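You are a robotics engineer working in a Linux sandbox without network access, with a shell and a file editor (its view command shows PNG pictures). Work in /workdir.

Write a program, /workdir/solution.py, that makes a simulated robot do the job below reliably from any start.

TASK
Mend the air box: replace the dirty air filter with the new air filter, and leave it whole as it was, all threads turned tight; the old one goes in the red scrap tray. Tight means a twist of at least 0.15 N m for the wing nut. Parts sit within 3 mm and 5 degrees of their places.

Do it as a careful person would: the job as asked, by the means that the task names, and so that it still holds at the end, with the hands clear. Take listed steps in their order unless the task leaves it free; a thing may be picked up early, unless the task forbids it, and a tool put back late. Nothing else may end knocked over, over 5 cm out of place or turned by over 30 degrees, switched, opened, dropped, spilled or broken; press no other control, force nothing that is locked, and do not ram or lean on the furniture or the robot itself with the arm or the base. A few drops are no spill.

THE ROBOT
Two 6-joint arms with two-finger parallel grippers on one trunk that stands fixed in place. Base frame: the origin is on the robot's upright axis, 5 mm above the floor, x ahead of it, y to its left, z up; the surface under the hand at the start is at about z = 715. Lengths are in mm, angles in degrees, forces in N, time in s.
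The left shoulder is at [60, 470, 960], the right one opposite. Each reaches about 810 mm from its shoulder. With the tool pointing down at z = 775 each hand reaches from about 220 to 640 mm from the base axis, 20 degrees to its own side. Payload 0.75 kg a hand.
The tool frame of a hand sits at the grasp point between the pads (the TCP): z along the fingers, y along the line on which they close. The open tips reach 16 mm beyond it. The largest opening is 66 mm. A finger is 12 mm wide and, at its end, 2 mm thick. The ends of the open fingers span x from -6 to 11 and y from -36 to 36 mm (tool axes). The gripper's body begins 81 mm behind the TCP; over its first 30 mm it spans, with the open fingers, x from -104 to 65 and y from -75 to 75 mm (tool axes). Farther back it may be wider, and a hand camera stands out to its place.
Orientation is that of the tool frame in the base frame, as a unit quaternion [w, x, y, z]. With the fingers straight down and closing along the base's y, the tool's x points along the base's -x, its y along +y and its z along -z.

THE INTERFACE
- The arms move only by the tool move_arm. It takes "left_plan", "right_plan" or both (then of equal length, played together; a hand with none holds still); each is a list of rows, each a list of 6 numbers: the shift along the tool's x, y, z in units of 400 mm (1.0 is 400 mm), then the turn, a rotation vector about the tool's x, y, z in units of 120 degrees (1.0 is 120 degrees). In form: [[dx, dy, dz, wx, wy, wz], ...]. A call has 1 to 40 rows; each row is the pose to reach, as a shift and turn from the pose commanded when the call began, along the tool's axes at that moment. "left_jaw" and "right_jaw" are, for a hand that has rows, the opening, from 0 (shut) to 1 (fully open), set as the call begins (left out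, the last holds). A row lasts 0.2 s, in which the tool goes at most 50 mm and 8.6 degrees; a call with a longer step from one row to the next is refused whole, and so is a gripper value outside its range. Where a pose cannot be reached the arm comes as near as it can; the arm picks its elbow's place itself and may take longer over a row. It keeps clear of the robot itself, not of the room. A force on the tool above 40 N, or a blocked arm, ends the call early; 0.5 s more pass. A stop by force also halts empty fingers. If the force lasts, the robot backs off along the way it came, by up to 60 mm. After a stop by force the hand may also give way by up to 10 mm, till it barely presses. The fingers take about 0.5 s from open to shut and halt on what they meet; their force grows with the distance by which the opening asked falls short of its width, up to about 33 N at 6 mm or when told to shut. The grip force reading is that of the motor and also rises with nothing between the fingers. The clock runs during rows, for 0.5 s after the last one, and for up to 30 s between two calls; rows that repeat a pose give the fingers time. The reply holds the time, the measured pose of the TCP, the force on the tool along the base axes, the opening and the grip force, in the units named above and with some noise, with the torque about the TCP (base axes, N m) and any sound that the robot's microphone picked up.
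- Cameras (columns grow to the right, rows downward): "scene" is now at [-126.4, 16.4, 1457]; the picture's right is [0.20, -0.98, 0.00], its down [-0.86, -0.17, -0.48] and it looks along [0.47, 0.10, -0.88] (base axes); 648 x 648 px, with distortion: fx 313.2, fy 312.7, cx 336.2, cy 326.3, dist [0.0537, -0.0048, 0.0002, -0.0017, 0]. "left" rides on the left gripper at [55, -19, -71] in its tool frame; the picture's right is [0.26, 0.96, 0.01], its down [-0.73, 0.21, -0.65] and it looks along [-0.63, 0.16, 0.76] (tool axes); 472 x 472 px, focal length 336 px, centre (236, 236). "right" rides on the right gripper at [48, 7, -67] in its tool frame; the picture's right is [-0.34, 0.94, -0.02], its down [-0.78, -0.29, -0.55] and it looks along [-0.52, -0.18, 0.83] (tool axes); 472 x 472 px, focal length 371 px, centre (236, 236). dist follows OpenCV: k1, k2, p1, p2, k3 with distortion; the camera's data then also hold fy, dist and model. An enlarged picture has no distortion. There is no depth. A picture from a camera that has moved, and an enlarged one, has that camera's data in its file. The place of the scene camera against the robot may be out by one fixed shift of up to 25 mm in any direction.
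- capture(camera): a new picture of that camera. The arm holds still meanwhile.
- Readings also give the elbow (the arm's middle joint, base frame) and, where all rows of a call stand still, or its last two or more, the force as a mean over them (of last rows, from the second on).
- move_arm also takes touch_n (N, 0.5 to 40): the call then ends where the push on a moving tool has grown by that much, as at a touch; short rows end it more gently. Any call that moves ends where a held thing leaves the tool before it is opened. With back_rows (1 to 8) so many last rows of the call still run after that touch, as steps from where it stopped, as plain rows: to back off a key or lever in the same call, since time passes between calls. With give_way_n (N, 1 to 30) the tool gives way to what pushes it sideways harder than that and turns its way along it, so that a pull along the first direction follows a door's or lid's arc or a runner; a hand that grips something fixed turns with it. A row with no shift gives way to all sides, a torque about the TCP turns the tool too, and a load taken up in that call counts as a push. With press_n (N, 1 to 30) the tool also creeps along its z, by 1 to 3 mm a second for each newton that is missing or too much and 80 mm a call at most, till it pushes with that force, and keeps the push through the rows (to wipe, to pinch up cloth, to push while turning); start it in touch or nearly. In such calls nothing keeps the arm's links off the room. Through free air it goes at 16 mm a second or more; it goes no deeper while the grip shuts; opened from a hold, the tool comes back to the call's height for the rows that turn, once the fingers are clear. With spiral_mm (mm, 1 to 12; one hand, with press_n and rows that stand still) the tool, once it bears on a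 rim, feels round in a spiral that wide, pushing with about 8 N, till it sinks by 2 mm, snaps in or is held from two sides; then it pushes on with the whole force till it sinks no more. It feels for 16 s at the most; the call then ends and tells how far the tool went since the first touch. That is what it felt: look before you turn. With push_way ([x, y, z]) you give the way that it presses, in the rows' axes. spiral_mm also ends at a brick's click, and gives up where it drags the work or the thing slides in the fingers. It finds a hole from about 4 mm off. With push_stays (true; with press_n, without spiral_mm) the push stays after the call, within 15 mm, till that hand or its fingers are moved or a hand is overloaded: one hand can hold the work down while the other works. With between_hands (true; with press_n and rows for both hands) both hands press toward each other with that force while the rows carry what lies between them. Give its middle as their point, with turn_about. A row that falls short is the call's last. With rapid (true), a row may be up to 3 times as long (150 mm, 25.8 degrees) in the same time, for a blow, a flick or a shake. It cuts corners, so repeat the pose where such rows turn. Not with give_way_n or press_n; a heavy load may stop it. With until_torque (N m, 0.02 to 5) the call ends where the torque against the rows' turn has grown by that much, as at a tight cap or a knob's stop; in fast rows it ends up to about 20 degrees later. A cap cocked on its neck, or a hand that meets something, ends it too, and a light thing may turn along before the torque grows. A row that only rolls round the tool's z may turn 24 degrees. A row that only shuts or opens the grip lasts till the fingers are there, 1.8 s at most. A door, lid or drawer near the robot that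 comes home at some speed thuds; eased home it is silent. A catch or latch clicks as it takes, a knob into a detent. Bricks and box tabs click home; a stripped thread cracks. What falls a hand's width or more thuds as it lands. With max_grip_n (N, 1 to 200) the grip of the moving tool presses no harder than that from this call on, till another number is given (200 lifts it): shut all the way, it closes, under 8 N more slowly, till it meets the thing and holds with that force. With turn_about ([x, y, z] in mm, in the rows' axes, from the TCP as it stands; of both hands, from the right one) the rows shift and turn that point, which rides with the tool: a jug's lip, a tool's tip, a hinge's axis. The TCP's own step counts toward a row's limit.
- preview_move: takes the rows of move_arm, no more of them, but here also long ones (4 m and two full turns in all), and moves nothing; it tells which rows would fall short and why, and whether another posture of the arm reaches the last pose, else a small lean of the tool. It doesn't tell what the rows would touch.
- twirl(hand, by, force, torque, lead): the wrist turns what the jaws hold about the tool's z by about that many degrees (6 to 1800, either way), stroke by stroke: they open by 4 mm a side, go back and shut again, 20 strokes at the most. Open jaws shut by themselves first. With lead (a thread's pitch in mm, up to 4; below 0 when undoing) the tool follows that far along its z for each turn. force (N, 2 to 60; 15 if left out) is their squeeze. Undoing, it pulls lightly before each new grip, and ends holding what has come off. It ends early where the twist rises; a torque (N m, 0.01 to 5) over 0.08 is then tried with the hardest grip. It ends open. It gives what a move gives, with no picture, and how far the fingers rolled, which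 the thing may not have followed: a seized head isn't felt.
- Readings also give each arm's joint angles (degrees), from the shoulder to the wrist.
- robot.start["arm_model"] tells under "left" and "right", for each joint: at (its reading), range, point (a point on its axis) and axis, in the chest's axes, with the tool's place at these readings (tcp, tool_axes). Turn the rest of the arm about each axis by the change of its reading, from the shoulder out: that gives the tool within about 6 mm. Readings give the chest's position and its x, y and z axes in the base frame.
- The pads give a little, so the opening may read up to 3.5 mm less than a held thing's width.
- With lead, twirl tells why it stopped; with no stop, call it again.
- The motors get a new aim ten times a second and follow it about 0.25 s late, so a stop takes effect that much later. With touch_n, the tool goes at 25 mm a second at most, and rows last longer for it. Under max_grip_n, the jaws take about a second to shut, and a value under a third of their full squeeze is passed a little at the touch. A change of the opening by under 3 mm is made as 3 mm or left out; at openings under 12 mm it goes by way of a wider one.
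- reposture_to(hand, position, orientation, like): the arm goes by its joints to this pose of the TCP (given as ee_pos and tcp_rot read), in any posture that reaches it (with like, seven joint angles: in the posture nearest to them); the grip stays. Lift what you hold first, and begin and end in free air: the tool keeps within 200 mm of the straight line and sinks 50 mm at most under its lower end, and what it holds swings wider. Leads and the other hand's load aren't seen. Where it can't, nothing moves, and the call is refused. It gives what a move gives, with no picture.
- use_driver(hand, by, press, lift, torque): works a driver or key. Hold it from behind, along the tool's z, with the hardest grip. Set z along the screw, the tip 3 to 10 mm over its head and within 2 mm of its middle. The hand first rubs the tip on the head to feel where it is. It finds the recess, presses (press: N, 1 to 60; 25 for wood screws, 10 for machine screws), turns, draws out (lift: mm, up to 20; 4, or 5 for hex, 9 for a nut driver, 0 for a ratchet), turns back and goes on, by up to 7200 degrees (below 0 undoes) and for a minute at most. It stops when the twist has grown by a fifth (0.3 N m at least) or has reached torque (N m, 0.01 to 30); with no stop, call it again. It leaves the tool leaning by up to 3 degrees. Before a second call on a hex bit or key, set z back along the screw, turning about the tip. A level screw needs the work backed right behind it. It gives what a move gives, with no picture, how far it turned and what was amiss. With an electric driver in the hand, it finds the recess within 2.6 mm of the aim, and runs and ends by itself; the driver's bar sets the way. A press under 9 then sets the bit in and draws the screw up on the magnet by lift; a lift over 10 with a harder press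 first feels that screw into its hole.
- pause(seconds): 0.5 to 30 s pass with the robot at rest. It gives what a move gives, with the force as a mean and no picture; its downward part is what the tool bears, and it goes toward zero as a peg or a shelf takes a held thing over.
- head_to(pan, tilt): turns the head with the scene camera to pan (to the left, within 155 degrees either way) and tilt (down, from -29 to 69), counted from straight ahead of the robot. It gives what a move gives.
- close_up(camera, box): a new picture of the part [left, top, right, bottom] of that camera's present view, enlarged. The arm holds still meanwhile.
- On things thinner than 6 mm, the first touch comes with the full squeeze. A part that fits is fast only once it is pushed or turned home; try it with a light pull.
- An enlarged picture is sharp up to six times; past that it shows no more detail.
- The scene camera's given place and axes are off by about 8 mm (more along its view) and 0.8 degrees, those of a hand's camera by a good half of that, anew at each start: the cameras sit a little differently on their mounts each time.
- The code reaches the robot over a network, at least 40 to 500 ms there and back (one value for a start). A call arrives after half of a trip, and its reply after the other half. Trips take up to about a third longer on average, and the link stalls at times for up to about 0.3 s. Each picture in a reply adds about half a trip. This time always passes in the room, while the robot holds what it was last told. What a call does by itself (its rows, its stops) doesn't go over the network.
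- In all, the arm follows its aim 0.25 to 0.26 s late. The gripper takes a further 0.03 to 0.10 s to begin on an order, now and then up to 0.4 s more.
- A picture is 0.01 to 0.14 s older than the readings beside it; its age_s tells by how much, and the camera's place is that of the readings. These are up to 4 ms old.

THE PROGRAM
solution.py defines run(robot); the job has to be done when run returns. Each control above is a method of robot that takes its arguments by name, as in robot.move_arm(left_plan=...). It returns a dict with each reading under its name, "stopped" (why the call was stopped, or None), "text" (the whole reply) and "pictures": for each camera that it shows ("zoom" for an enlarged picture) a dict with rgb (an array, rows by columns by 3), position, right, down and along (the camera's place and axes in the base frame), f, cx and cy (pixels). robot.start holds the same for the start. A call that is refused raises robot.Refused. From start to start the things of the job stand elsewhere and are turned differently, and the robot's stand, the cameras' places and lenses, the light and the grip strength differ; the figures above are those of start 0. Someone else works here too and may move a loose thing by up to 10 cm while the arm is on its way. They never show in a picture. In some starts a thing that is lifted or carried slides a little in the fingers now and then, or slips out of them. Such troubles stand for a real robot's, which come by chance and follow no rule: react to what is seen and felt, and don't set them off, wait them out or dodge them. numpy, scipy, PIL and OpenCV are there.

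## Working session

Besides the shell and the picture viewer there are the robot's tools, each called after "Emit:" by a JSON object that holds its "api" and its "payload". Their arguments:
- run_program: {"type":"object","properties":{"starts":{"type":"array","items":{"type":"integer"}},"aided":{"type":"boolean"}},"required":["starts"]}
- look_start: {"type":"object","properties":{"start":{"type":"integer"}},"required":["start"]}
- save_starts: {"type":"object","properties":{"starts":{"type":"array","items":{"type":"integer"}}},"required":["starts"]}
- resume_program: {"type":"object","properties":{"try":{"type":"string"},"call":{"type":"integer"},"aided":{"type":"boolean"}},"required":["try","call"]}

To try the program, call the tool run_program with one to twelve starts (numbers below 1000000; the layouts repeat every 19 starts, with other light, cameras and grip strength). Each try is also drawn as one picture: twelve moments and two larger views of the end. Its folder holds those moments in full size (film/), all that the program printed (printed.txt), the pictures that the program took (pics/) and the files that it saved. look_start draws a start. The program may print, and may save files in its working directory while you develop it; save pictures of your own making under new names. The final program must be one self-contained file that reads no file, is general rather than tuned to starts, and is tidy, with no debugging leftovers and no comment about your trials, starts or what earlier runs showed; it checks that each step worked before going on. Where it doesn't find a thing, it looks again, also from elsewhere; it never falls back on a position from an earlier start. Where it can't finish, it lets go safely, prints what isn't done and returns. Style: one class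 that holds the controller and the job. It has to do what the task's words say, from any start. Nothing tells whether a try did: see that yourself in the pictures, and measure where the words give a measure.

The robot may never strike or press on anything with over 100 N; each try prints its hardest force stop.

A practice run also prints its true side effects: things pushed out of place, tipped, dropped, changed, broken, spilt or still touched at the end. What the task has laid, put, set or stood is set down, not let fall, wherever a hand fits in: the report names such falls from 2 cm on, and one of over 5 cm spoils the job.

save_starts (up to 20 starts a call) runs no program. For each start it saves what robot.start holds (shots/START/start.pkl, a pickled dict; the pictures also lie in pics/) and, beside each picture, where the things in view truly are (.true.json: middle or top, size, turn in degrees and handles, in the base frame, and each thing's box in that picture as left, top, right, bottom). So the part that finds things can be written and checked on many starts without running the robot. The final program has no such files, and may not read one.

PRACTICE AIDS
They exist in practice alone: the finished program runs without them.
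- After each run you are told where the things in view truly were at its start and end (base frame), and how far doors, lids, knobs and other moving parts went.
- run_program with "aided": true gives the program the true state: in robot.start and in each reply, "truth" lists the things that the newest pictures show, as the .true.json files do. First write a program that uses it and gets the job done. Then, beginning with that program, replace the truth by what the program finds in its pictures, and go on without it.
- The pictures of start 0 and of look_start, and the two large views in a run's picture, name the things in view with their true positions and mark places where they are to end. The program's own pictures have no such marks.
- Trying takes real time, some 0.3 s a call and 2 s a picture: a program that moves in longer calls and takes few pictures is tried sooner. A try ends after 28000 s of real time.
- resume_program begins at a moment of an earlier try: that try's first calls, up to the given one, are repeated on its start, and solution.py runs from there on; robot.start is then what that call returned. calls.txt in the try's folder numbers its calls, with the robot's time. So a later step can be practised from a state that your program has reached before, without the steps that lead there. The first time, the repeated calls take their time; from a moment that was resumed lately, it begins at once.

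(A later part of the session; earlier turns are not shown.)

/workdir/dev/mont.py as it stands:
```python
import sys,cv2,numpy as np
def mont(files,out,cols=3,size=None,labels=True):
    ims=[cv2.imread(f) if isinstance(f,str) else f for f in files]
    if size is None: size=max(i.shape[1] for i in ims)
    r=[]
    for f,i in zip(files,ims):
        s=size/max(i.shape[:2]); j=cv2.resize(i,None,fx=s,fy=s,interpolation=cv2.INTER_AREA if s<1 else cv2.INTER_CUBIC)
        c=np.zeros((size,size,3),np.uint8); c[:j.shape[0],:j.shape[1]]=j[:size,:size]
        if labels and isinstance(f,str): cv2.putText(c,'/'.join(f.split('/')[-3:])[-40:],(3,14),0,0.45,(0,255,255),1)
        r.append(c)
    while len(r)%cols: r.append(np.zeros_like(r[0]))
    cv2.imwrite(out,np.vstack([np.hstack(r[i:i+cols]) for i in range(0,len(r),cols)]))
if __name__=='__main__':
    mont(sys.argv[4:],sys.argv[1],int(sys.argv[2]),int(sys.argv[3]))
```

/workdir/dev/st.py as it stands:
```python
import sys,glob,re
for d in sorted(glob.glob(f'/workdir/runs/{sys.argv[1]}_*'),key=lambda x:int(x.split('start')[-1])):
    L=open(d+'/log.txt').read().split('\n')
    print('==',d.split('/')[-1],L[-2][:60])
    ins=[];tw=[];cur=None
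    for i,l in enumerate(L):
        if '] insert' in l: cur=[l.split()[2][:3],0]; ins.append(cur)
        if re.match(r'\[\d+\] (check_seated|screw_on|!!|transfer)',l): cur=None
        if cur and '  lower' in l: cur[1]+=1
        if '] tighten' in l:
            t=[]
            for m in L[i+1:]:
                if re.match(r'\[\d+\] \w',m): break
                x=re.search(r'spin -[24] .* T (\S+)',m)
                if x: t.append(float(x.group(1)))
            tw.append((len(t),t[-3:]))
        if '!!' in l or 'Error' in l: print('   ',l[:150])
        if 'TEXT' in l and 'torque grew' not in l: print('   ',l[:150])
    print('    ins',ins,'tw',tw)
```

Emit:
{"api": "run_program", "payload": {"starts": [0,1,2,3,4,5,6,7], "aided": true}}

```text
start 0: the program ran to its end; ended at 1229 s after 805 calls; force stops 0; side effects: none; picture: runs/017_start0/film.png
truly, at the start (base frame, mm): black air box middle [345.0, -10.0, 760.0], turned -141.0 degrees; new air filter middle [418.0, -227.0, 743.0], turned -90.0 degrees; grey air box cover middle [345.0, -10.0, 788.0], turned -141.0 degrees; wing nut middle [395.0, 31.0, 803.0], turned -141.0 degrees; wing nut middle [295.0, -50.0, 803.0], turned -141.0 degrees; scrap top [348.0, 317.0, 719.0], turned -90.0 degrees; red scrap tray middle [348.0, 317.0, 732.0], turned -90.0 degrees; valve spring middle [544.0, -195.0, 734.0], turned -125.0 degrees; small rag middle [750.0, -111.0, 893.0], its own corners [[689.0, -80.0, 885.0], [710.0, -154.0, 872.0], [810.0, -141.0, 904.0], [792.0, -62.0, 896.0]], 79% lying open; T-handle scraper middle [823.0, 211.0, 909.0], turned -171.0 degrees
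truly, at the end (base frame, mm): black air box middle [345.0, -10.0, 760.0], turned -140.0 degrees; grey air box cover middle [345.0, -9.0, 788.0], turned -140.0 degrees; wing nut middle [394.0, 31.0, 803.0], turned 16.0 degrees; wing nut middle [297.0, -51.0, 803.0], turned 58.0 degrees; dirty air filter middle [347.0, 315.0, 747.0], turned -90.0 degrees; scrap top [348.0, 317.0, 719.0], turned -90.0 degrees; yellow cloth middle [309.0, -535.0, 732.0], its own corners [[251.0, -475.0, 716.0], [290.0, -565.0, 716.0], [400.0, -616.0, 716.0], [420.0, -505.0, 725.0]], 24% lying open; red scrap tray middle [348.0, 317.0, 732.0], turned -90.0 degrees; air box leaflet middle [562.0, 450.0, 848.0], turned -88.0 degrees; blue tray middle [535.0, -572.0, 729.0], turned -90.0 degrees
Starting over: the cover lies otherwise than planned for.

start 1: the program ran to its end; ended at 1347 s after 881 calls; force stops 0; side effects: none; picture: runs/017_start1/film.png
truly, at the start (base frame, mm): black air box middle [361.0, 21.0, 769.0], turned -152.0 degrees; new air filter middle [344.0, -201.0, 751.0], turned 112.0 degrees; grey air box cover middle [361.0, 21.0, 796.0], turned -152.0 degrees; wing nut middle [417.0, 51.0, 812.0], turned -152.0 degrees; wing nut middle [305.0, -10.0, 812.0], turned -152.0 degrees; scrap top [340.0, 258.0, 727.0], turned -91.0 degrees; valve spring middle [579.0, -82.0, 742.0], turned -36.0 degrees; red scrap tray middle [340.0, 258.0, 741.0], turned -91.0 degrees; small rag middle [722.0, -88.0, 901.0], its own corners [[662.0, -55.0, 894.0], [680.0, -130.0, 880.0], [781.0, -120.0, 913.0], [765.0, -41.0, 905.0]], 79% lying open; yellow cloth middle [264.0, -494.0, 741.0], its own corners [[208.0, -431.0, 724.0], [243.0, -522.0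, 724.0], [352.0, -579.0, 724.0], [376.0, -468.0, 733.0]], 24% lying open; narrow oily rag middle [745.0, 11.0, 904.0], its own corners [[668.0, 3.0, 891.0], [736.0, -66.0, 899.0], [815.0, 15.0, 924.0], [744.0, 84.0, 919.0]], 76% lying open; air box leaflet middle [574.0, 433.0, 856.0], turned -92.0 degrees
truly, at the end (base frame, mm): black air box middle [353.0, 21.0, 769.0], turned -146.0 degrees; grey air box cover middle [354.0, 21.0, 796.0], turned -146.0 degrees; wing nut middle [406.0, 57.0, 812.0], turned -27.0 degrees; wing nut middle [299.0, -14.0, 812.0], turned 25.0 degrees; dirty air filter middle [344.0, 254.0, 755.0], turned -90.0 degrees; scrap top [340.0, 258.0, 727.0], turned -91.0 degrees; yellow cloth middle [264.0, -494.0, 741.0], its own corners [[208.0, -431.0, 724.0], [243.0, -522.0, 724.0], [352.0, -579.0, 724.0], [376.0, -468.0, 733.0]], 24% lying open; blue tray middle [488.0, -540.0, 737.0], turned -92.0 degrees; air box leaflet middle [574.0, 433.0, 856.0], turned -92.0 degrees; red scrap tray middle [340.0, 258.0, 741.0], turned -91.0 degrees

start 2: the program ran to its end; ended at 683 s after 403 calls; force stops 0; side effects: ab dirty is still touched; picture: runs/017_start2/film.png
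truly, at the start (base frame, mm): black air box middle [277.0, -25.0, 769.0], turned -94.0 degrees; new air filter middle [411.0, -217.0, 751.0], turned 124.0 degrees; grey air box cover middle [277.0, -25.0, 796.0], turned -94.0 degrees; wing nut middle [282.0, 38.0, 812.0], turned -94.0 degrees; wing nut middle [272.0, -89.0, 812.0], turned -94.0 degrees; scrap top [306.0, 224.0, 727.0], turned -91.0 degrees; red scrap tray middle [306.0, 224.0, 741.0], turned -91.0 degrees; valve spring middle [526.0, -80.0, 742.0], turned -87.0 degrees; small rag middle [702.0, -87.0, 901.0], its own corners [[641.0, -57.0, 894.0], [663.0, -131.0, 880.0], [763.0, -117.0, 913.0], [744.0, -38.0, 905.0]], 79% lying open; T-handle scraper middle [734.0, 245.0, 918.0], turned 162.0 degrees; yellow cloth middle [262.0, -513.0, 741.0], its own corners [[204.0, -453.0, 724.0], [243.0, -543.0, 724.0], [354.0, -594.0, 724.0], [374.0, -483.0, 733.0]], 24% lying open; cream-handled pick middle [730.0, 219.0, 917.0], turned -20.0 degrees; air box leaflet middle [520.0, 443.0, 857.0], turned -88.0 degrees; narrow oily rag middle [721.0, 12.0, 905.0], its own corners [[645.0, 1.0, 891.0], [716.0, -65.0, 899.0], [791.0, 20.0, 925.0], [717.0, 86.0, 919.0]], 76% lying open
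truly, at the end (base frame, mm): black air box middle [276.0, -24.0, 769.0], turned -94.0 degrees; new air filter middle [411.0, -217.0, 751.0], turned 124.0 degrees; grey air box cover middle [403.0, -51.0, 756.0], turned -89.0 degrees; wing nut middle [428.0, 93.0, 732.0], turned -5.0 degrees; wing nut middle [301.0, -211.0, 732.0], turned -90.0 degrees; dirty air filter middle [304.0, 195.0, 798.0], turned -92.0 degrees; scrap top [306.0, 224.0, 727.0], turned -90.0 degrees; red scrap tray middle [306.0, 224.0, 741.0], turned -90.0 degrees; yellow cloth middle [262.0, -513.0, 741.0], its own corners [[204.0, -453.0, 724.0], [243.0, -543.0, 724.0], [354.0, -594.0, 724.0], [374.0, -483.0, 733.0]], 24% lying open; air box leaflet middle [520.0, 443.0, 857.0], turned -88.0 degrees; valve spring middle [526.0, -80.0, 742.0], turned -87.0 degrees; T-handle scraper middle [734.0, 245.0, 918.0], turned 162.0 degrees; blue tray middle [488.0, -549.0, 737.0], turned -90.0 degrees; cream-handled pick middle [730.0, 219.0, 917.0], turned -20.0 degrees
Starting over: something lies where the dirty filter was to go.
Starting over: something lies where the dirty filter was to go.
Starting over: something lies where the dirty filter was to go.
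Starting over: something lies where the dirty filter was to go.
Starting over: something lies where the dirty filter was to go.
Starting over: something lies where the dirty filter was to go.
Starting over: something lies where the dirty filter was to go.
Starting over: something lies where the dirty filter was to go.
Starting over: something lies where the dirty filter was to go.
Starting over: something lies where the dirty filter was to go.
CRASH

start 3: the program ran to its end; ended at 242 s after 148 calls; force stops 0; side effects: none; picture: runs/017_start3/film.png
truly, at the start (base frame, mm): black air box middle [385.0, 147.0, 760.0], turned -157.0 degrees; new air filter middle [422.0, -179.0, 743.0], turned -84.0 degrees; grey air box cover middle [385.0, 147.0, 788.0], turned -157.0 degrees; wing nut middle [444.0, 172.0, 803.0], turned -157.0 degrees; wing nut middle [326.0, 123.0, 803.0], turned -157.0 degrees; scrap top [309.0, 381.0, 719.0], turned -64.0 degrees; valve spring middle [499.0, -22.0, 734.0], turned -113.0 degrees; red scrap tray middle [309.0, 381.0, 732.0], turned -64.0 degrees; air box leaflet middle [506.0, 527.0, 848.0], turned -86.0 degrees; T-handle scraper middle [738.0, 370.0, 909.0], turned 167.0 degrees; cream-handled pick middle [736.0, 343.0, 908.0], turned -15.0 degrees; small rag middle [726.0, 40.0, 892.0], its own corners [[663.0, 66.0, 885.0], [689.0, -6.0, 872.0], [788.0, 14.0, 904.0], [764.0, 91.0, 896.0]], 79% lying open; narrow oily rag middle [738.0, 140.0, 896.0], its own corners [[663.0, 125.0, 882.0], [738.0, 63.0, 890.0], [807.0, 152.0, 916.0], [730.0, 213.0, 910.0]], 76% lying open; cylinder head middle [778.0, 499.0, 954.0], turned -100.0 degrees
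truly, at the end (base frame, mm): black air box middle [385.0, 148.0, 760.0], turned -157.0 degrees; new air filter middle [422.0, -179.0, 743.0], turned -84.0 degrees; grey air box cover middle [385.0, 148.0, 788.0], turned -157.0 degrees; wing nut middle [461.0, 46.0, 723.0], turned -17.0 degrees; wing nut middle [327.0, 123.0, 803.0], turned -157.0 degrees; scrap top [309.0, 381.0, 719.0], turned -64.0 degrees; valve spring middle [499.0, -22.0, 734.0], turned -113.0 degrees; small rag middle [726.0, 40.0, 892.0], its own corners [[663.0, 66.0, 885.0], [689.0, -6.0, 872.0], [788.0, 14.0, 904.0], [764.0, 91.0, 896.0]], 79% lying open; narrow oily rag middle [738.0, 140.0, 896.0], its own corners [[663.0, 125.0, 882.0], [738.0, 63.0, 890.0], [807.0, 152.0, 916.0], [730.0, 213.0, 910.0]], 76% lying open; yellow cloth middle [315.0, -414.0, 732.0], its own corners [[253.0, -357.0, 716.0], [298.0, -444.0, 716.0], [411.0, -488.0, 716.0], [424.0, -376.0, 724.0]], 24% lying open; red scrap tray middle [309.0, 381.0, 732.0], turned -64.0 degrees; engine crankcase middle [816.0, 137.0, 874.0], turned -86.0 degrees; cream-handled pick middle [736.0, 343.0, 908.0], turned -15.0 degrees; T-handle scraper middle [738.0, 370.0, 909.0], turned 167.0 degrees; large oily rag middle [853.0, 113.0, 925.0], its own corners [[786.0, 16.0, 892.0], [899.0, 6.0, 890.0], [969.0, 222.0, 921.0], [756.0, 158.0, 901.0]], 29% lying open; blue tray middle [543.0, -435.0, 729.0], turned -86.0 degrees
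CRASH

start 4: the program ran to its end; ended at 931 s after 564 calls; force stops 0; side effects: none; picture: runs/017_start4/film.png
truly, at the start (base frame, mm): black air box middle [404.0, 36.0, 766.0], turned -160.0 degrees; new air filter middle [416.0, -225.0, 749.0], turned 11.0 degrees; grey air box cover middle [404.0, 36.0, 794.0], turned -160.0 degrees; wing nut middle [464.0, 57.0, 809.0], turned -160.0 degrees; wing nut middle [344.0, 14.0, 809.0], turned -160.0 degrees; scrap top [347.0, 324.0, 725.0], turned -66.0 degrees; red scrap tray middle [347.0, 324.0, 738.0], turned -66.0 degrees; valve spring middle [589.0, -47.0, 740.0], turned -94.0 degrees; T-handle scraper middle [794.0, 259.0, 915.0], turned 178.0 degrees; cream-handled pick middle [798.0, 232.0, 914.0], turned -4.0 degrees; air box leaflet middle [572.0, 497.0, 854.0], turned -87.0 degrees; small rag middle [768.0, -44.0, 898.0], its own corners [[706.0, -16.0, 891.0], [729.0, -89.0, 878.0], [829.0, -73.0, 910.0], [808.0, 5.0, 902.0]], 79% lying open
truly, at the end (base frame, mm): black air box middle [402.0, 37.0, 766.0], turned -160.0 degrees; new air filter middle [403.0, 39.0, 763.0], turned 21.0 degrees; grey air box cover middle [403.0, 37.0, 794.0], turned -160.0 degrees; wing nut middle [465.0, 42.0, 806.0], turned 11.0 degrees; wing nut middle [342.0, 491.0, 729.0], turned 15.0 degrees; dirty air filter middle [345.0, 326.0, 753.0], turned 114.0 degrees; scrap top [347.0, 324.0, 725.0], turned -66.0 degrees; yellow cloth middle [338.0, -481.0, 738.0], its own corners [[279.0, -421.0, 722.0], [320.0, -510.0, 722.0], [431.0, -559.0, 722.0], [449.0, -448.0, 730.0]], 24% lying open; red scrap tray middle [347.0, 324.0, 738.0], turned -66.0 degrees; air box leaflet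 middle [572.0, 497.0, 854.0], turned -87.0 degrees; blue tray middle [565.0, -511.0, 735.0], turned -89.0 degrees
Starting over: something lies where the dirty filter was to go.
Starting over: something lies where the dirty filter was to go.
Starting over: something lies where the dirty filter was to go.
Starting over: the first wing nut is not where it was.
Starting over: the first wing nut is not where it was.
CRASH

start 5: the program ran to its end; ended at 690 s after 481 calls; force stops 0; side effects: ab dirty is still touched; polishing cloth is still touched; picture: runs/017_start5/film.png
truly, at the start (base frame, mm): black air box middle [418.0, -56.0, 760.0], turned -145.0 degrees; new air filter middle [367.0, -282.0, 743.0], turned 12.0 degrees; grey air box cover middle [418.0, -56.0, 788.0], turned -145.0 degrees; wing nut middle [470.0, -19.0, 803.0], turned -145.0 degrees; wing nut middle [365.0, -94.0, 803.0], turned -145.0 degrees; scrap top [554.0, 280.0, 719.0], turned -83.0 degrees; valve spring middle [501.0, -316.0, 734.0], turned -160.0 degrees; small rag middle [677.0, -308.0, 892.0], its own corners [[642.0, -249.0, 885.0], [620.0, -323.0, 871.0], [711.0, -366.0, 904.0], [739.0, -290.0, 896.0]], 79% lying open; red scrap tray middle [554.0, 280.0, 732.0], turned -83.0 degrees
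truly, at the end (base frame, mm): black air box middle [388.0, -89.0, 760.0], turned -149.0 degrees; new air filter middle [367.0, -282.0, 743.0], turned 12.0 degrees; grey air box cover middle [511.0, -188.0, 748.0], turned -135.0 degrees; wing nut middle [327.0, -385.0, 723.0], turned -16.0 degrees; wing nut middle [282.0, -202.0, 723.0], turned -91.0 degrees; dirty air filter middle [557.0, 260.0, 782.0], turned -78.0 degrees; scrap top [554.0, 280.0, 719.0], turned -83.0 degrees; red scrap tray middle [554.0, 280.0, 732.0], turned -83.0 degrees; air box leaflet middle [815.0, 215.0, 848.0], turned -123.0 degrees; blue tray middle [219.0, -606.0, 729.0], turned -121.0 degrees; T-handle scraper middle [864.0, -101.0, 909.0], turned 149.0 degrees; rusty wheel ramp middle [610.0, -645.0, 775.0], turned -123.0 degrees; valve spring middle [501.0, -316.0, 734.0], turned -160.0 degrees
Starting over: something lies where the dirty filter was to go.
Starting over: something lies where the dirty filter was to go.
Starting over: something lies where the dirty filter was to go.
Starting over: something lies where the dirty filter was to go.
Starting over: something lies where the dirty filter was to go.
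Starting over: something lies where the dirty filter was to go.
Starting over: something lies where the dirty filter was to go.
Starting over: something lies where the dirty filter was to go.
Starting over: something lies where the dirty filter was to go.
CRASH

start 6: the program ran to its end; ended at 644 s after 387 calls; force stops 7, the hardest at 40 N; side effects: ab dirty is still touched; picture: runs/017_start6/film.png
truly, at the start (base frame, mm): black air box middle [286.0, -2.0, 763.0], turned -97.0 degrees; new air filter middle [489.0, -265.0, 745.0], turned -78.0 degrees; grey air box cover middle [286.0, -2.0, 790.0], turned -97.0 degrees; wing nut middle [294.0, 61.0, 806.0], turned -97.0 degrees; wing nut middle [278.0, -66.0, 806.0], turned -97.0 degrees; scrap top [307.0, 310.0, 721.0], turned -92.0 degrees; red scrap tray middle [307.0, 310.0, 735.0], turned -92.0 degrees; T-handle scraper middle [767.0, 265.0, 911.0], turned 178.0 degrees; air box leaflet middle [544.0, 434.0, 850.0], turned -90.0 degrees
truly, at the end (base frame, mm): black air box middle [286.0, -2.0, 763.0], turned -97.0 degrees; new air filter middle [489.0, -265.0, 745.0], turned -78.0 degrees; grey air box cover middle [438.0, -83.0, 750.0], turned -90.0 degrees; wing nut middle [430.0, 76.0, 726.0], turned 75.0 degrees; wing nut middle [310.0, -188.0, 726.0], turned 90.0 degrees; dirty air filter middle [321.0, 298.0, 749.0], turned -92.0 degrees; scrap top [308.0, 309.0, 721.0], turned -92.0 degrees; red scrap tray middle [308.0, 309.0, 735.0], turned -92.0 degrees; air box leaflet middle [544.0, 434.0, 850.0], turned -90.0 degrees; yellow cloth middle [274.0, -491.0, 734.0], its own corners [[216.0, -430.0, 718.0], [254.0, -520.0, 718.0], [364.0, -573.0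, 718.0], [386.0, -462.0, 727.0]], 24% lying open; blue tray middle [499.0, -530.0, 731.0], turned -91.0 degrees; T-handle scraper middle [767.0, 265.0, 911.0], turned 178.0 degrees
Starting over: something lies where the dirty filter was to go.
Starting over: something lies where the dirty filter was to go.
Starting over: something lies where the dirty filter was to go.
Starting over: the arm was stopped: stopped in row 6 (left hand): the force on the tool passed its limit at 40 N (the readings are from after the stop); the commanded pose is now the measured one.
Starting over: the arm was stopped: stopped in row 4 (left hand): the force on the tool passed its limit at 40 N (the readings are from after the stop); the commanded pose is now the measured one.
Starting over: the arm was stopped: stopped in row 4 (left hand): the force on the tool passed its limit at 40 N (the readings are from after the stop); the commanded pose is now the measured one.
Starting over: the arm was stopped: stopped in row 2 (left hand): the force on the tool passed its limit at 40 N (the readings are from after the stop); the commanded pose is now the measured one.
Starting over: the arm was stopped: stopped in row 8 (left hand): the force on the tool passed its limit at 40 N (the readings are from after the stop); the commanded pose is now the measured one.
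Starting over: the arm was stopped: stopped in row 8 (left hand): the force on the tool passed its limit at 40 N (the readings are from after the stop); the commanded pose is now the measured one.
Starting over: the arm was stopped: stopped in row 8 (left hand): the force on the tool passed its limit at 40 N (the readings are from after the stop); the commanded pose is now the measured one.
CRASH

start 7: the program ran to its end; ended at 708 s after 482 calls; force stops 0; side effects: ab dirty is still touched; picture: runs/017_start7/film.png
truly, at the start (base frame, mm): black air box middle [461.0, 10.0, 761.0], turned -176.0 degrees; new air filter middle [437.0, -312.0, 744.0], turned -14.0 degrees; grey air box cover middle [461.0, 10.0, 789.0], turned -176.0 degrees; wing nut middle [525.0, 15.0, 804.0], turned -176.0 degrees; wing nut middle [398.0, 6.0, 804.0], turned -176.0 degrees; scrap top [671.0, 255.0, 720.0], turned -103.0 degrees; red scrap tray middle [671.0, 255.0, 733.0], turned -103.0 degrees
truly, at the end (base frame, mm): black air box middle [400.0, -73.0, 761.0], turned -174.0 degrees; new air filter middle [437.0, -312.0, 744.0], turned -14.0 degrees; grey air box cover middle [500.0, -201.0, 749.0], turned 179.0 degrees; wing nut middle [341.0, -213.0, 724.0], turned 0.0 degrees; wing nut middle [313.0, -303.0, 724.0], turned -91.0 degrees; dirty air filter middle [661.0, 255.0, 783.0], turned -179.0 degrees; scrap top [671.0, 255.0, 720.0], turned -103.0 degrees; red scrap tray middle [671.0, 255.0, 733.0], turned -103.0 degrees; air box leaflet middle [893.0, 184.0, 849.0], turned -128.0 degrees; blue tray middle [241.0, -560.0, 730.0], turned -129.0 degrees; rusty wheel ramp middle [597.0, -664.0, 776.0], turned -129.0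 degrees; T-handle scraper middle [923.0, -160.0, 910.0], turned 141.0 degrees
Starting over: something lies where the dirty filter was to go.
Starting over: something lies where the dirty filter was to go.
Starting over: something lies where the dirty filter was to go.
Starting over: something lies where the dirty filter was to go.
Starting over: something lies where the dirty filter was to go.
Starting over: something lies where the dirty filter was to go.
Starting over: something lies where the dirty filter was to go.
Starting over: something lies where the dirty filter was to go.
Starting over: something lies where the dirty filter was to go.
CRASH
```

```bash
cd /workdir; python3 dev/st.py 017
```

```text
== 017_start0 [805] END real 1170 cpu 31
    [400] !! transfer InterruptedError('the cover lies otherwise than planned for') 
    ins [['new', 2], ['cov', 2], ['fir', 1], ['sec', 1]] tw [(14, [0.42, 0.48, 0.5]), (15, [0.47, 0.44, 0.49])]
== 017_start1 [881] END real 1298 cpu 31
    [638]   TEXT stopped in row 1 (left hand): the held thing left the tool; the commanded pose is now the measured one ['stopped in row 1 (left hand): th
    ins [['new', 1], ['cov', 2], ['fir', 1], ['sec', 2]] tw [(38, [0.01, 0.42, 0.44]), (9, [0.41, 0.53, 0.6]), (13, [0.46, 0.48, 0.51])]
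== 017_start2 [403] END real 608 cpu 20
    [333] !! transfer InterruptedError('something lies where the dirty filter was to go') 
    [342] !! transfer InterruptedError('something lies where the dirty filter was to go') 
    [350] !! transfer InterruptedError('something lies where the dirty filter was to go') 
    [358] !! transfer InterruptedError('something lies where the dirty filter was to go') 
    [366] !! transfer InterruptedError('something lies where the dirty filter was to go') 
    [375] !! transfer InterruptedError('something lies where the dirty filter was to go') 
    [383] !! transfer InterruptedError('something lies where the dirty filter was to go') 
    [390] !! transfer InterruptedError('something lies where the dirty filter was to go') 
    [397] !! transfer InterruptedError('something lies where the dirty filter was to go') 
    [403] !! transfer InterruptedError('something lies where the dirty filter was to go') 
        raise RuntimeError("it failed too often")
    RuntimeError: it failed too often
    ins [] tw []
== 017_start3 [148] END real 215 cpu 10
    [148] !! transfer RuntimeError('no way to take the second wing nut to the table') 
        raise RuntimeError(f"no way to take the {item.name} to the {where}")
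    RuntimeError: no way to take the second wing nut to the table
    ins [] tw []
== 017_start4 [564] END real 834 cpu 30
    [331] !! transfer InterruptedError('something lies where the dirty filter was to go') 
    [341] !! transfer InterruptedError('something lies where the dirty filter was to go') 
    [351] !! transfer InterruptedError('something lies where the dirty filter was to go') 
    [535] !! screw_on InterruptedError('the first wing nut is not where it was') 
    [549] !! transfer InterruptedError('the first wing nut is not where it was') 
    [564] !! find RuntimeError('cannot find the first wing nut') 
        raise RuntimeError(f"cannot find the {item.name}")
    RuntimeError: cannot find the first wing nut
    ins [['new', 7], ['cov', 1], ['fir', 1]] tw []
== 017_start5 [481] END real 1517 cpu 22
    [409] !! transfer InterruptedError('something lies where the dirty filter was to go') 
    [418] !! transfer InterruptedError('something lies where the dirty filter was to go') 
    [427] !! transfer InterruptedError('something lies where the dirty filter was to go') 
    [436] !! transfer InterruptedError('something lies where the dirty filter was to go') 
    [445] !! transfer InterruptedError('something lies where the dirty filter was to go') 
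    [454] !! transfer InterruptedError('something lies where the dirty filter was to go') 
    [463] !! transfer InterruptedError('something lies where the dirty filter was to go') 
    [472] !! transfer InterruptedError('something lies where the dirty filter was to go') 
    [481] !! transfer InterruptedError('something lies where the dirty filter was to go') 
        raise RuntimeError("it failed too often")
    RuntimeError: it failed too often
    ins [] tw []
== 017_start6 [387] END real 575 cpu 19
    [336] !! transfer InterruptedError('something lies where the dirty filter was to go') 
    [342] !! transfer InterruptedError('something lies where the dirty filter was to go') 
    [348] !! transfer InterruptedError('something lies where the dirty filter was to go') 
    [353]   TEXT stopped in row 6 (left hand): the force on the tool passed its limit at 40 N (the readings are from after the stop); the commanded pose i
    [353] !! transfer InterruptedError('the arm was stopped: stopped in row 6 (left hand): the force on the tool passed its limit at 40 N (the readings ar
    [354]   TEXT None ['stops so far: 1, the hardest at 40 N']
    [355]   TEXT None ['stops so far: 1, the hardest at 40 N']
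    [357]   TEXT None ['stops so far: 1, the hardest at 40 N']
    [358]   TEXT None ['stops so far: 1, the hardest at 40 N']
    [359]   TEXT None ['stops so far: 1, the hardest at 40 N']
    [360]   TEXT None ['stops so far: 1, the hardest at 40 N']
    [361]   TEXT None ['stops so far: 1, the hardest at 40 N']
    [362]   TEXT None ['stops so far: 1, the hardest at 40 N']
    [363]   TEXT None ['stops so far: 1, the hardest at 40 N']
    [364]   TEXT None ['stops so far: 1, the hardest at 40 N']
    [365]   TEXT stopped in row 4 (left hand): the force on the tool passed its limit at 40 N (the readings are from after the stop); the commanded pose i
    [365] !! transfer InterruptedError('the arm was stopped: stopped in row 4 (left hand): the force on the tool passed its limit at 40 N (the readings ar
    [366]   TEXT None ['stops so far: 2, the hardest at 40 N']
    [367]   TEXT None ['stops so far: 2, the hardest at 40 N']
    [369]   TEXT None ['stops so far: 2, the hardest at 40 N']
    [370]   TEXT stopped in row 4 (left hand): the force on the tool passed its limit at 40 N (the readings are from after the stop); the commanded pose i
    [370] !! transfer InterruptedError('the arm was stopped: stopped in row 4 (left hand): the force on the tool passed its limit at 40 N (the readings ar
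    [371]   TEXT None ['stops so far: 3, the hardest at 40 N']
    [372]   TEXT None ['stops so far: 3, the hardest at 40 N']
    [374]   TEXT None ['stops so far: 3, the hardest at 40 N']
    [375]   TEXT stopped in row 2 (left hand): the force on the tool passed its limit at 40 N (the readings are from after the stop); the commanded pose i
    [375] !! transfer InterruptedError('the arm was stopped: stopped in row 2 (left hand): the force on the tool passed its limit at 40 N (the readings ar
    [376]   TEXT None ['stops so far: 4, the hardest at 40 N']
    [377]   TEXT None ['stops so far: 4, the hardest at 40 N']
    [379]   TEXT stopped in row 8 (left hand): the force on the tool passed its limit at 40 N (the readings are from after the stop); the commanded pose i
    [379] !! transfer InterruptedError('the arm was stopped: stopped in row 8 (left hand): the force on the tool passed its limit at 40 N (the readings ar
    [380]   TEXT None ['stops so far: 5, the hardest at 40 N']
    [381]   TEXT None ['stops so far: 5, the hardest at 40 N']
    [383]   TEXT stopped in row 8 (left hand): the force on the tool passed its limit at 40 N (the readings are from after the stop); the commanded pose i
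    [383] !! transfer InterruptedError('the arm was stopped: stopped in row 8 (left hand): the force on the tool passed its limit at 40 N (the readings ar
    [384]   TEXT None ['stops so far: 6, the hardest at 40 N']
    [385]   TEXT None ['stops so far: 6, the hardest at 40 N']
    [387]   TEXT stopped in row 8 (left hand): the force on the tool passed its limit at 40 N (the readings are from after the stop); the commanded pose i
    [387] !! transfer InterruptedError('the arm was stopped: stopped in row 8 (left hand): the force on the tool passed its limit at 40 N (the readings ar
        raise RuntimeError("it failed too often")
    RuntimeError: it failed too often
    ins [] tw []
== 017_start7 [482] END real 1548 cpu 23
    [407] !! transfer InterruptedError('something lies where the dirty filter was to go') 
    [416] !! transfer InterruptedError('something lies where the dirty filter was to go') 
    [425] !! transfer InterruptedError('something lies where the dirty filter was to go') 
    [436] !! transfer InterruptedError('something lies where the dirty filter was to go') 
    [445] !! transfer InterruptedError('something lies where the dirty filter was to go') 
    [454] !! transfer InterruptedError('something lies where the dirty filter was to go') 
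    [463] !! transfer InterruptedError('something lies where the dirty filter was to go') 
    [472] !! transfer InterruptedError('something lies where the dirty filter was to go') 
    [482] !! transfer InterruptedError('something lies where the dirty filter was to go') 
        raise RuntimeError("it failed too often")
    RuntimeError: it failed too often
    ins [] tw []
```

```bash
cd /workdir && for n in 2 4 5 6 7; do echo "== $n"; awk '/persist dirty filter/{f=1} f{print} /!! transfer/{if(f&&++c==1)exit}' runs/017_start$n/log.txt | grep -v "transfer dirty\|close_in\|persist" | tail -12| cut -c1-150; done; python3 dev/mont.py /tmp/m.png 5 380 $(for n in 2 4 5 6 7; do ls runs/017_start$n/*sight_scraptray.jpg | head -1; done) $(for n in 2 4 5 6 7; do ls runs/017_start$n/*sight_hold_dirty*.jpg | tail -1; done)
```

```text
== 2
[305]   route dirty filter left lean 0 [310.6 231.9 715.1  89.2   0. ] tray
[311]   #59 sight_scraptray q 0.95 at [303.9 226.8 718.8  89.3   0.2] chg [-6.7 -5.1  7.7 -0.   0.2  0.1]
[314]   #60 sight_dirtyfilter q 0.87 at [279.8 -16.6 737.2  85.1   0.7] chg [ 6.8  3.   0.9  0.5 -0.4 -0.7]
[316]   #61 sight_dirtyfilter q 0.87 at [278.7 -17.2 737.6  85.2   0.8] chg [-0.2  0.5  0.3  0.1  0.8  0.1]
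[323]   grip 46.0 32.9 at [ 4.7 -0.6  0.1]
[324] set_down dirty filter tray left t 541.4
[327]   #62 sight_hold_dirtyfilter q 0.45 at [304.7 235.1 828.7  91.8   5.6] chg [-0.7  8.7  0.2  4.3 -4.   2.4]
[327]   #63 sight_hold_dirtyfilter q 0.66 at [308.7 238.5 830.6  89.4   9.5] chg [ 3.6 32.  -0.2 22.7 -9.9  2.1]
[327]   sight_hold [17.6 -5.  -1.3] tilt [-9.8 -0.9]
[332]   lower 20.9 xy [ 2.7 -2.4] [0.5, 0.3, 22.8]
[333] !! transfer InterruptedError('something lies where the dirty filter was to go') 
== 4
[305]   route dirty filter left lean 0 [361.1 339.1 701.2 -66.    0. ] tray
[308]   #52 sight_scraptray q 0.89 at [345.4 323.8 714.4 113.2   2.3] chg [-15.8 -15.4  17.2  -2.2  -0.5  -0.9]
[311]   #53 sight_dirtyfilter q 0.84 at [402.4  44.8 736.5  19.8   2.7] chg [-2.1  5.   0.7  2.6  0.2 -0.4]
[313]   #54 sight_dirtyfilter q 0.91 at [403.3  38.6 736.4  19.9   1.1] chg [ 0.5 -0.6  0.2 -0.5 -0.9  0.1]
[321]   grip 46.1 31.2 at [4.6 0.7 0.2]
[322] set_down dirty filter tray left t 529.4
[325]   #55 sight_hold_dirtyfilter q 0.54 at [344.2 329.3 827.8 -67.9   0.4] chg [ 0.5 -0.8 -0.2  0.1 -0.3 -1.2]
[325]   #56 sight_hold_dirtyfilter q 0.55 at [338.  328.4 829.1 -62.1  15.6] chg [-13.6  16.6  -1.1   6.6   6.6   3.6]
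[325]   sight_hold [18.  -4.2  0.7] tilt [  2.1 -15.5]
[330]   lower 15.4 xy [1.5 0.6] [0.2, 1.1, 13.6]
[331] !! transfer InterruptedError('something lies where the dirty filter was to go') 
== 5
[379]   lower -0.4 xy [0.9 1.3] [-5.1, -10.0, 10.7]
[382]   route dirty filter left lean 0 [575.  287.8 699.7  95.8   0. ] tray
[388]   #62 sight_scraptray q 0.96 at [545.3 280.4 704.4  94.3   2.5] chg [-29.7  -7.4   8.7   1.6   1.9  -1.5]
[390]   #63 sight_dirtyfilter q 0.90 at [342.7  12.7 713.4  27.7   2.7] chg [ 1.3 -8.9  0.6 -2.  -1.9 -2.4]
[392]   #64 sight_dirtyfilter q 0.94 at [337.4  15.5 713.6  27.1   1.7] chg [-1.4 -1.5  0.3  0.1  1.7 -0.5]
[399]   grip 46.1 33.3 at [ 4.6 -0.9 -0.6]
[400] set_down dirty filter tray left t 562.9
[403]   #65 sight_hold_dirtyfilter q 0.54 at [550.2 279.6 775.4  92.9   1.2] chg [-0.2  2.9  1.4  0.1  1.2 -1.3]
[403]   #66 sight_hold_dirtyfilter q 0.59 at [553.3 281.3 776.2  88.9  11.5] chg [ 1.5 24.2 -0.1 13.  -2.8 -4.3]
[403]   sight_hold [18.3  1.4 -1.7] tilt [ -2.3 -11.3]
[408]   lower 19.1 xy [3.7 0.8] [-15.4, 8.3, 13.0]
[409] !! transfer InterruptedError('something lies where the dirty filter was to go') 
== 6
[310]   route dirty filter left lean 0 [327.9 312.5 694.4  88.2   0. ] tray
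[316]   #54 sight_scraptray q 0.69 at [323.9 301.8 670.9  88.9   0.8] chg [ -4.  -10.7 -19.5   0.   -0.8   0.7]
[319]   #55 sight_dirtyfilter q 0.90 at [282.2   2.7 734.   82.8   2.1] chg [-7.   9.   3.1  1.5  1.4 -0.5]
[321]   #56 sight_dirtyfilter q 0.86 at [285.2  -0.9 733.5  82.7   1.7] chg [-0.  -0.4 -0.5 -1.6  0.6 -0.1]
[329]   grip 46.0 32.7 at [ 5.1 -0.5  0.8]
[330] set_down dirty filter tray left t 540.4
[333]   #57 sight_hold_dirtyfilter q 0.19 at [316.4 302.6 820.8  92.4   1.3] chg [-4.7  1.4 -2.  -1.3  0.3  3.8]
[333]   #58 sight_hold_dirtyfilter q 0.59 at [320.1 301.5 811.7  88.9   1. ] chg [ -0.4  20.6 -13.1  24.9  -0.3   0.2]
[333]   sight_hold [ 4.7 -0.7 11.8] tilt [0.3 1. ]
[335]   lower 47.7 xy [ 2.3 -1.4] [-2.6, 4.0, 32.0]
[336] !! transfer InterruptedError('something lies where the dirty filter was to go') 
== 7
[377]   lower 4.3 xy [2.1 2.4] [-1.4, -3.5, 10.2]
[380]   route dirty filter left lean 14 [678.1 275.1 707.7   3.    0. ] tray
[387]   #63 sight_scraptray q 0.96 at [673.5 251.  709.   77.1   2.9] chg [-1.4 -9.4  5.3 -2.2 -1.8 -0.8]
[389]   #64 sight_dirtyfilter q 0.88 at [387.7  72.4 718.   46.2   3.3] chg [-4.9 -0.7 -0.5  1.   3.2  1. ]
[391]   #65 sight_dirtyfilter q 0.95 at [392.9  70.7 717.8  46.2   1.1] chg [-1.7  0.4  0.3  0.6  0.8  0.1]
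[397]   grip 46.2 32.7 at [ 4.1  0.9 -1.5]
[398] set_down dirty filter tray left t 578.0
[401]   #66 sight_hold_dirtyfilter q 0.26 at [677.8 272.4 773.8  -7.5   2.4] chg [ 7.2 -1.4 -2.4  1.7 -2.  -9.7]
[401]   #67 sight_hold_dirtyfilter q 0.41 at [676.7 272.1 773.    1.3   6.2] chg [ 24.9  -0.9  -5.9  -3.8 -29.   -0.1]
[401]   sight_hold [ 4.1  0.  -1.5] tilt [ -0.  -14.1]
[406]   lower 18.4 xy [ 5.6 -0.4] [20.1, -7.1, 9.1]
[407] !! transfer InterruptedError('something lies where the dirty filter was to go') 
```

View /tmp/m.png

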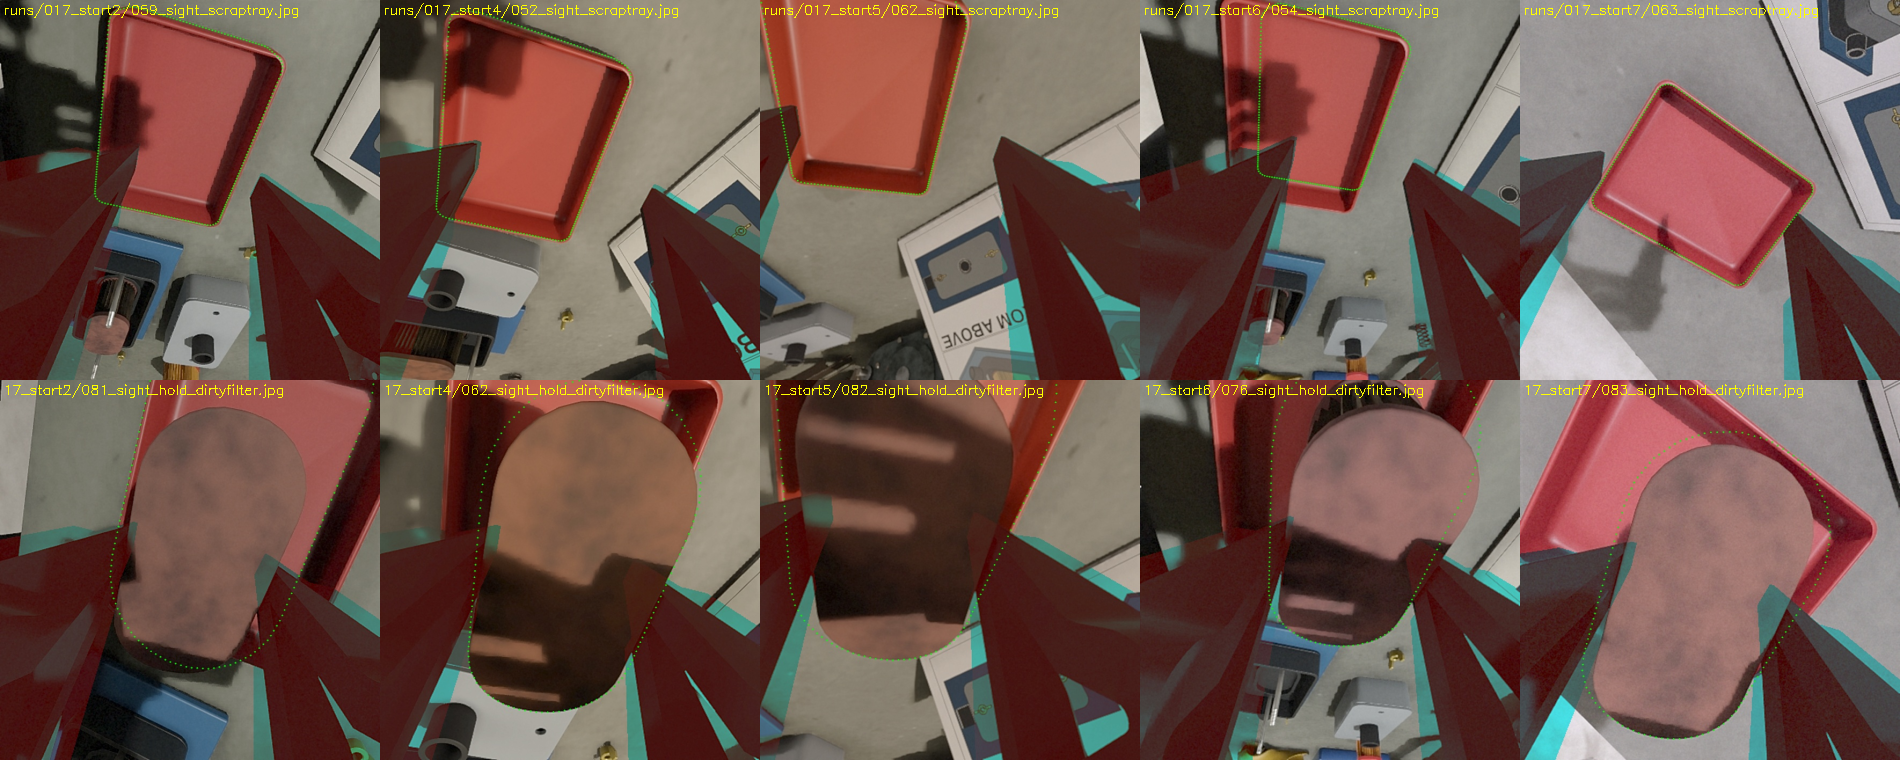

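```bash
cd /workdir && awk '/persist new filter/{f=1} f{print}' runs/017_start4/log.txt | grep -v "transfer \|close_in\|persist\|#.*sight_hold\|#.*misal" | cut -c1-150 | head -72; grep "calibrate \[\|centre_c" runs/017_start4/log.txt
```

```text
[363]   route new filter right lean 14 [404.5  39.8 735.8  20.2   0. ] box
[369]   #63 sight_airbox q 0.96 at [400.7  34.5 720.   20.4   0.4] chg [-3.9 -5.3 -1.8 -0.1 -0.4  0.2]
[372]   #64 sight_airbox q 0.92 at [402.1  32.7 718.7  19.1   1.1] chg [ 2.9 -2.  -1.   0.6  0.8 -1.3]
[374]   #65 sight_newfilter q 0.95 at [ 416.5 -229.9  721.3    8.5    1.2] chg [ 2.4 -6.5 -2.5  0.4 -1.1 -2.3]
[376]   #66 sight_newfilter q 0.93 at [ 415.7 -230.4  720.1    8.3    1.4] chg [ 1.6  0.3 -0.9  0.5 -1.3 -0.2]
[386]   grip 46.1 31.1 at [ 3.7  0.6 -0.2]
[387] insert new filter right t 652.1
[390]   sight_hold [ 1.6  0.7 -1.1] tilt [ 1.1 14.9]
[400]   sight_hold [ 1.7  0.3 -0.8] tilt [ 1.2 15.2]
[401]   misalignment [ 1.2 -0.6  0.   0.  -0.  -1.7]
[409]   settle poor [-0.3 -0.7  0.3  0.   0.1 -0.1]
[410]   lower 9.4 xy [1.3 0.8] [4.1, 5.0, 7.7]
[412]   sight_hold [ 1.7  0.5 -0.6] tilt [ 1.4 15. ]
[413]   misalignment [ 0.8  0.1 -0.   0.  -0.   0.3]
[422]   lower 9.3 xy [0.5 1. ] [-8.3, -11.8, 8.4]
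[432]   lower 9.5 xy [1.2 2.3] [-5.7, -8.5, 5.3]
[437]   lower 8.6 xy [1.3 1. ] [-2.0, -2.2, 10.3]
[442]   lower 9.6 xy [1.3 1.2] [-11.9, -18.5, 6.6]
[446]   lower 7.0 xy [0.1 0.4] [-6.2, -6.1, 15.6]
[451]   lower 2.6 xy [0.6 0.7] [2.4, 6.8, 12.9]
[452]   sight_hold [ 1.7  0.5 -0.8] tilt [ 1.1 15.3]
[455] check_seated new filter right t 756.4
[459]   #75 check_seated_newfilter q 0.86 at [404.   40.6 718.7  20.1   0. ] chg [ 0.6  8.9 -0.   0.   0.   1.1]
[459]   #76 check_seated_newfilter q 0.81 at [406.8  41.4 732.7  21.    1.6] chg [ 2.9  0.8  0.  -0.6 -1.5  0.8]
[459]   route cover left lean 0 [403.4  31.7 758.8  19.1   0. ] box
[462]   #77 sight_airbox q 0.72 at [403.   47.5 720.8  20.1   1.3] chg [-0.4 15.8  2.   1.3  0.   1. ]
[466]   #78 sight_airbox q 0.76 at [403.   41.8 719.9  20.    0.2] chg [-0.2 -1.4 -0.4  0.2  0.1 -0.1]
[468]   #79 sight_cover q 0.99 at [369.  172.6 720.9  14.8   0.9] chg [-0.8  2.9  0.1  0.7  0.6 -0.2]
[471]   #80 sight_cover q 0.96 at [370.  170.2 721.   14.7   0. ] chg [-0.4 -0.7  0.1 -0.   0.  -0.1]
[478]   grip 29.3 30.9 at [5.1 0.9 0.1]
[479] insert cover left t 796.7
[482]   sight_hold [ 5.1 -0.5  0.2] tilt [0.4 0. ]
[488]   sight_hold [ 5.4  0.2 -0.1] tilt [0.4 0.1]
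[489]   misalignment [ 0.5 -1.5 -0.   0.  -0.  -0.3]
[497]   settle poor [ 0.1  0.4  0.8 -0.   0.1  0. ]
[500]   lower 1.8 xy [-0.2 -0.9] [0.7, -1.7, 7.4]
[501]   sight_hold [5.1 0.1 0.1] tilt [ 0.1 -0. ]
[504] check_seated cover left t 836.4
[507]   #86 check_seated_cover q 0.78 at [404.1  40.9 720.   20.2   0. ] chg [ 0.9 -0.5 -0.   0.   0.   0.2]
[507]   #87 check_seated_cover q 0.95 at [404.1  39.8 760.   20.    0.3] chg [-0.  -1.1  0.  -0.3 -0.  -0.2]
[507] fasten first wing nut left t 841.1
[507]   route first wing nut left lean 0 [463.3  63.2 806.  -70.    0. ] box
[512]   #88 sight_firstwingnut q 0.96 at [540.5 150.5 719.8 -78.2   0.3] chg [-0.6  1.8 -1.8  0.  -0.3 -6.2]
[515]   #89 sight_firstwingnut q 0.91 at [540.7 150.4 719.6 -78.9   0.5] chg [ 0.8 -0.1 -0.3  0.5  0.1  5.3]
[522]   grip 29.6 31.2 at [1.3 0.  0.1]
[523] insert first wing nut left t 871.8
[526]   sight_hold [ 1.5  0.3 -0.2] tilt [ 3.5 -0.7]
[526]   #91 sight_airbox q 0.90 at [403.3  41.8 721.1  19.9   1.4] chg [ 0.1  0.5  1.1  1.3  0.5 -0.1]
[526]   #92 stud q 0.00 at [464.6  60.6 807.   19.9   0. ] chg [ 0.  0.  0. -0.  0.  0.]
[526]   sight_stud [-0.  0.  0.] None
[530]   lower -1.3 xy [ 0.9 -0.7] [-12.6, 12.8, 3.1]
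[531]   sight_hold [ 1.5  0.3 -0.2] tilt [ 3.5 -0.7]
[533] screw_on first wing nut left t 889.6
[535]   #95 sight_firstwingnut q 0.24 at [ 461.6   56.   805.6 -100.3    0. ] chg [ -4.1  -3.9  -0.2  -0.    0.  -30.4]
[535]   #96 sight_firstwingnut q 0.44 at [469.8  49.1 798.6 -37.6   0. ] chg [  4.1 -10.9  -7.1   0.    0.   32.2]
[535] !! screw_on InterruptedError('the first wing nut is not where it was') 
      TRUTH [('black air box', [402.0, 37.0, 766.0], -160.0, 0), ('new air filter', [403.0, 39.0, 763.0], 21.0, 0), ('grey air box cover', [403.0, 37.
[538] find first wing nut left t 897.3
[542]   #97 spot_by_scene_firstwingnut q 0.56 at [ 526.    50.9  720.4 -139.5    0. ] chg [ 0.3 -1.5 -0.7 -0.  -0.   0.4]
[543]   #98 spot_by_scene_firstwingnut q 0.53 at [541.3  55.1 722.3 -27.5   0. ] chg [ 8.2 -2.3  1.3  0.  -0.  12.3]
[544]   #99 spot_by_scene_firstwingnut q 0.48 at [542.4  55.1 720.9 -28.3   0. ] chg [ 1.8  0.2 -0.1  0.  -0.   1.6]
[545]   #100 spot_by_scene_firstwingnut q 0.43 at [541.2  55.  722.3  -9.8   0. ] chg [ 10.6   2.6   1.3   0.    0.  -20. ]
[545] fasten first wing nut left t 902.1
[545]   route first wing nut left lean 0 [ 464.6   60.6  807.  -145.1    0. ] box
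[549]   #101 sight_firstwingnut q 0.20 at [ 506.1   23.7  719.1 -137.5    0.8] chg [-19.9 -27.2  -1.3   0.7   0.4  -1. ]
[549]   #102 sight_firstwingnut q 0.39 at [466.4  -9.7 712.  176.5   0.9] chg [-59.6 -60.6  -8.3   0.8   0.4 -44. ]
      TRUTH [('black air box', [402.0, 37.0, 766.0], -160.0, 0), ('new air filter', [403.0, 39.0, 763.0], 21.0, 0), ('grey air box cover', [403.0, 37.
[552] find first wing nut left t 918.6
[556]   #103 spot_by_scene_firstwingnut q 0.47 at [ 526.    50.1  720.  -139.     0. ] chg [ 0.1 -0.8 -1.1 -0.  -0.   0.4]
[557]   #104 spot_by_scene_firstwingnut q 0.50 at [541.2  54.  721.8 153.7   0. ] chg [10.2  0.6  0.8  0.  -0.  -6.8]
[558]   #105 spot_by_scene_firstwingnut q 0.41 at [533.5  56.3 718.9 -53.8   0. ] chg [ 0.1  0.4 -2.2 -0.  -0.   5.6]
[559]   #106 spot_by_scene_firstwingnut q 0.50 at [541.5  54.1 721.9 154.4   0. ] chg [ 0.5  0.7  0.9  0.  -0.  -6.1]
[13]   calibrate [7.1 0.7 2.2] [-1.3 -2.   0.6]
[21]   calibrate [-0.8  4.4  2.3] [-1.  -0.4 -3.5]
[33]   centre_camera [-2.8  4.3  2.3] [-1.5 -0.5 -3.5]
[167]   centre_camera [-2.9  4.4  2.3] [-1.7 -0.1 -3.5]
```

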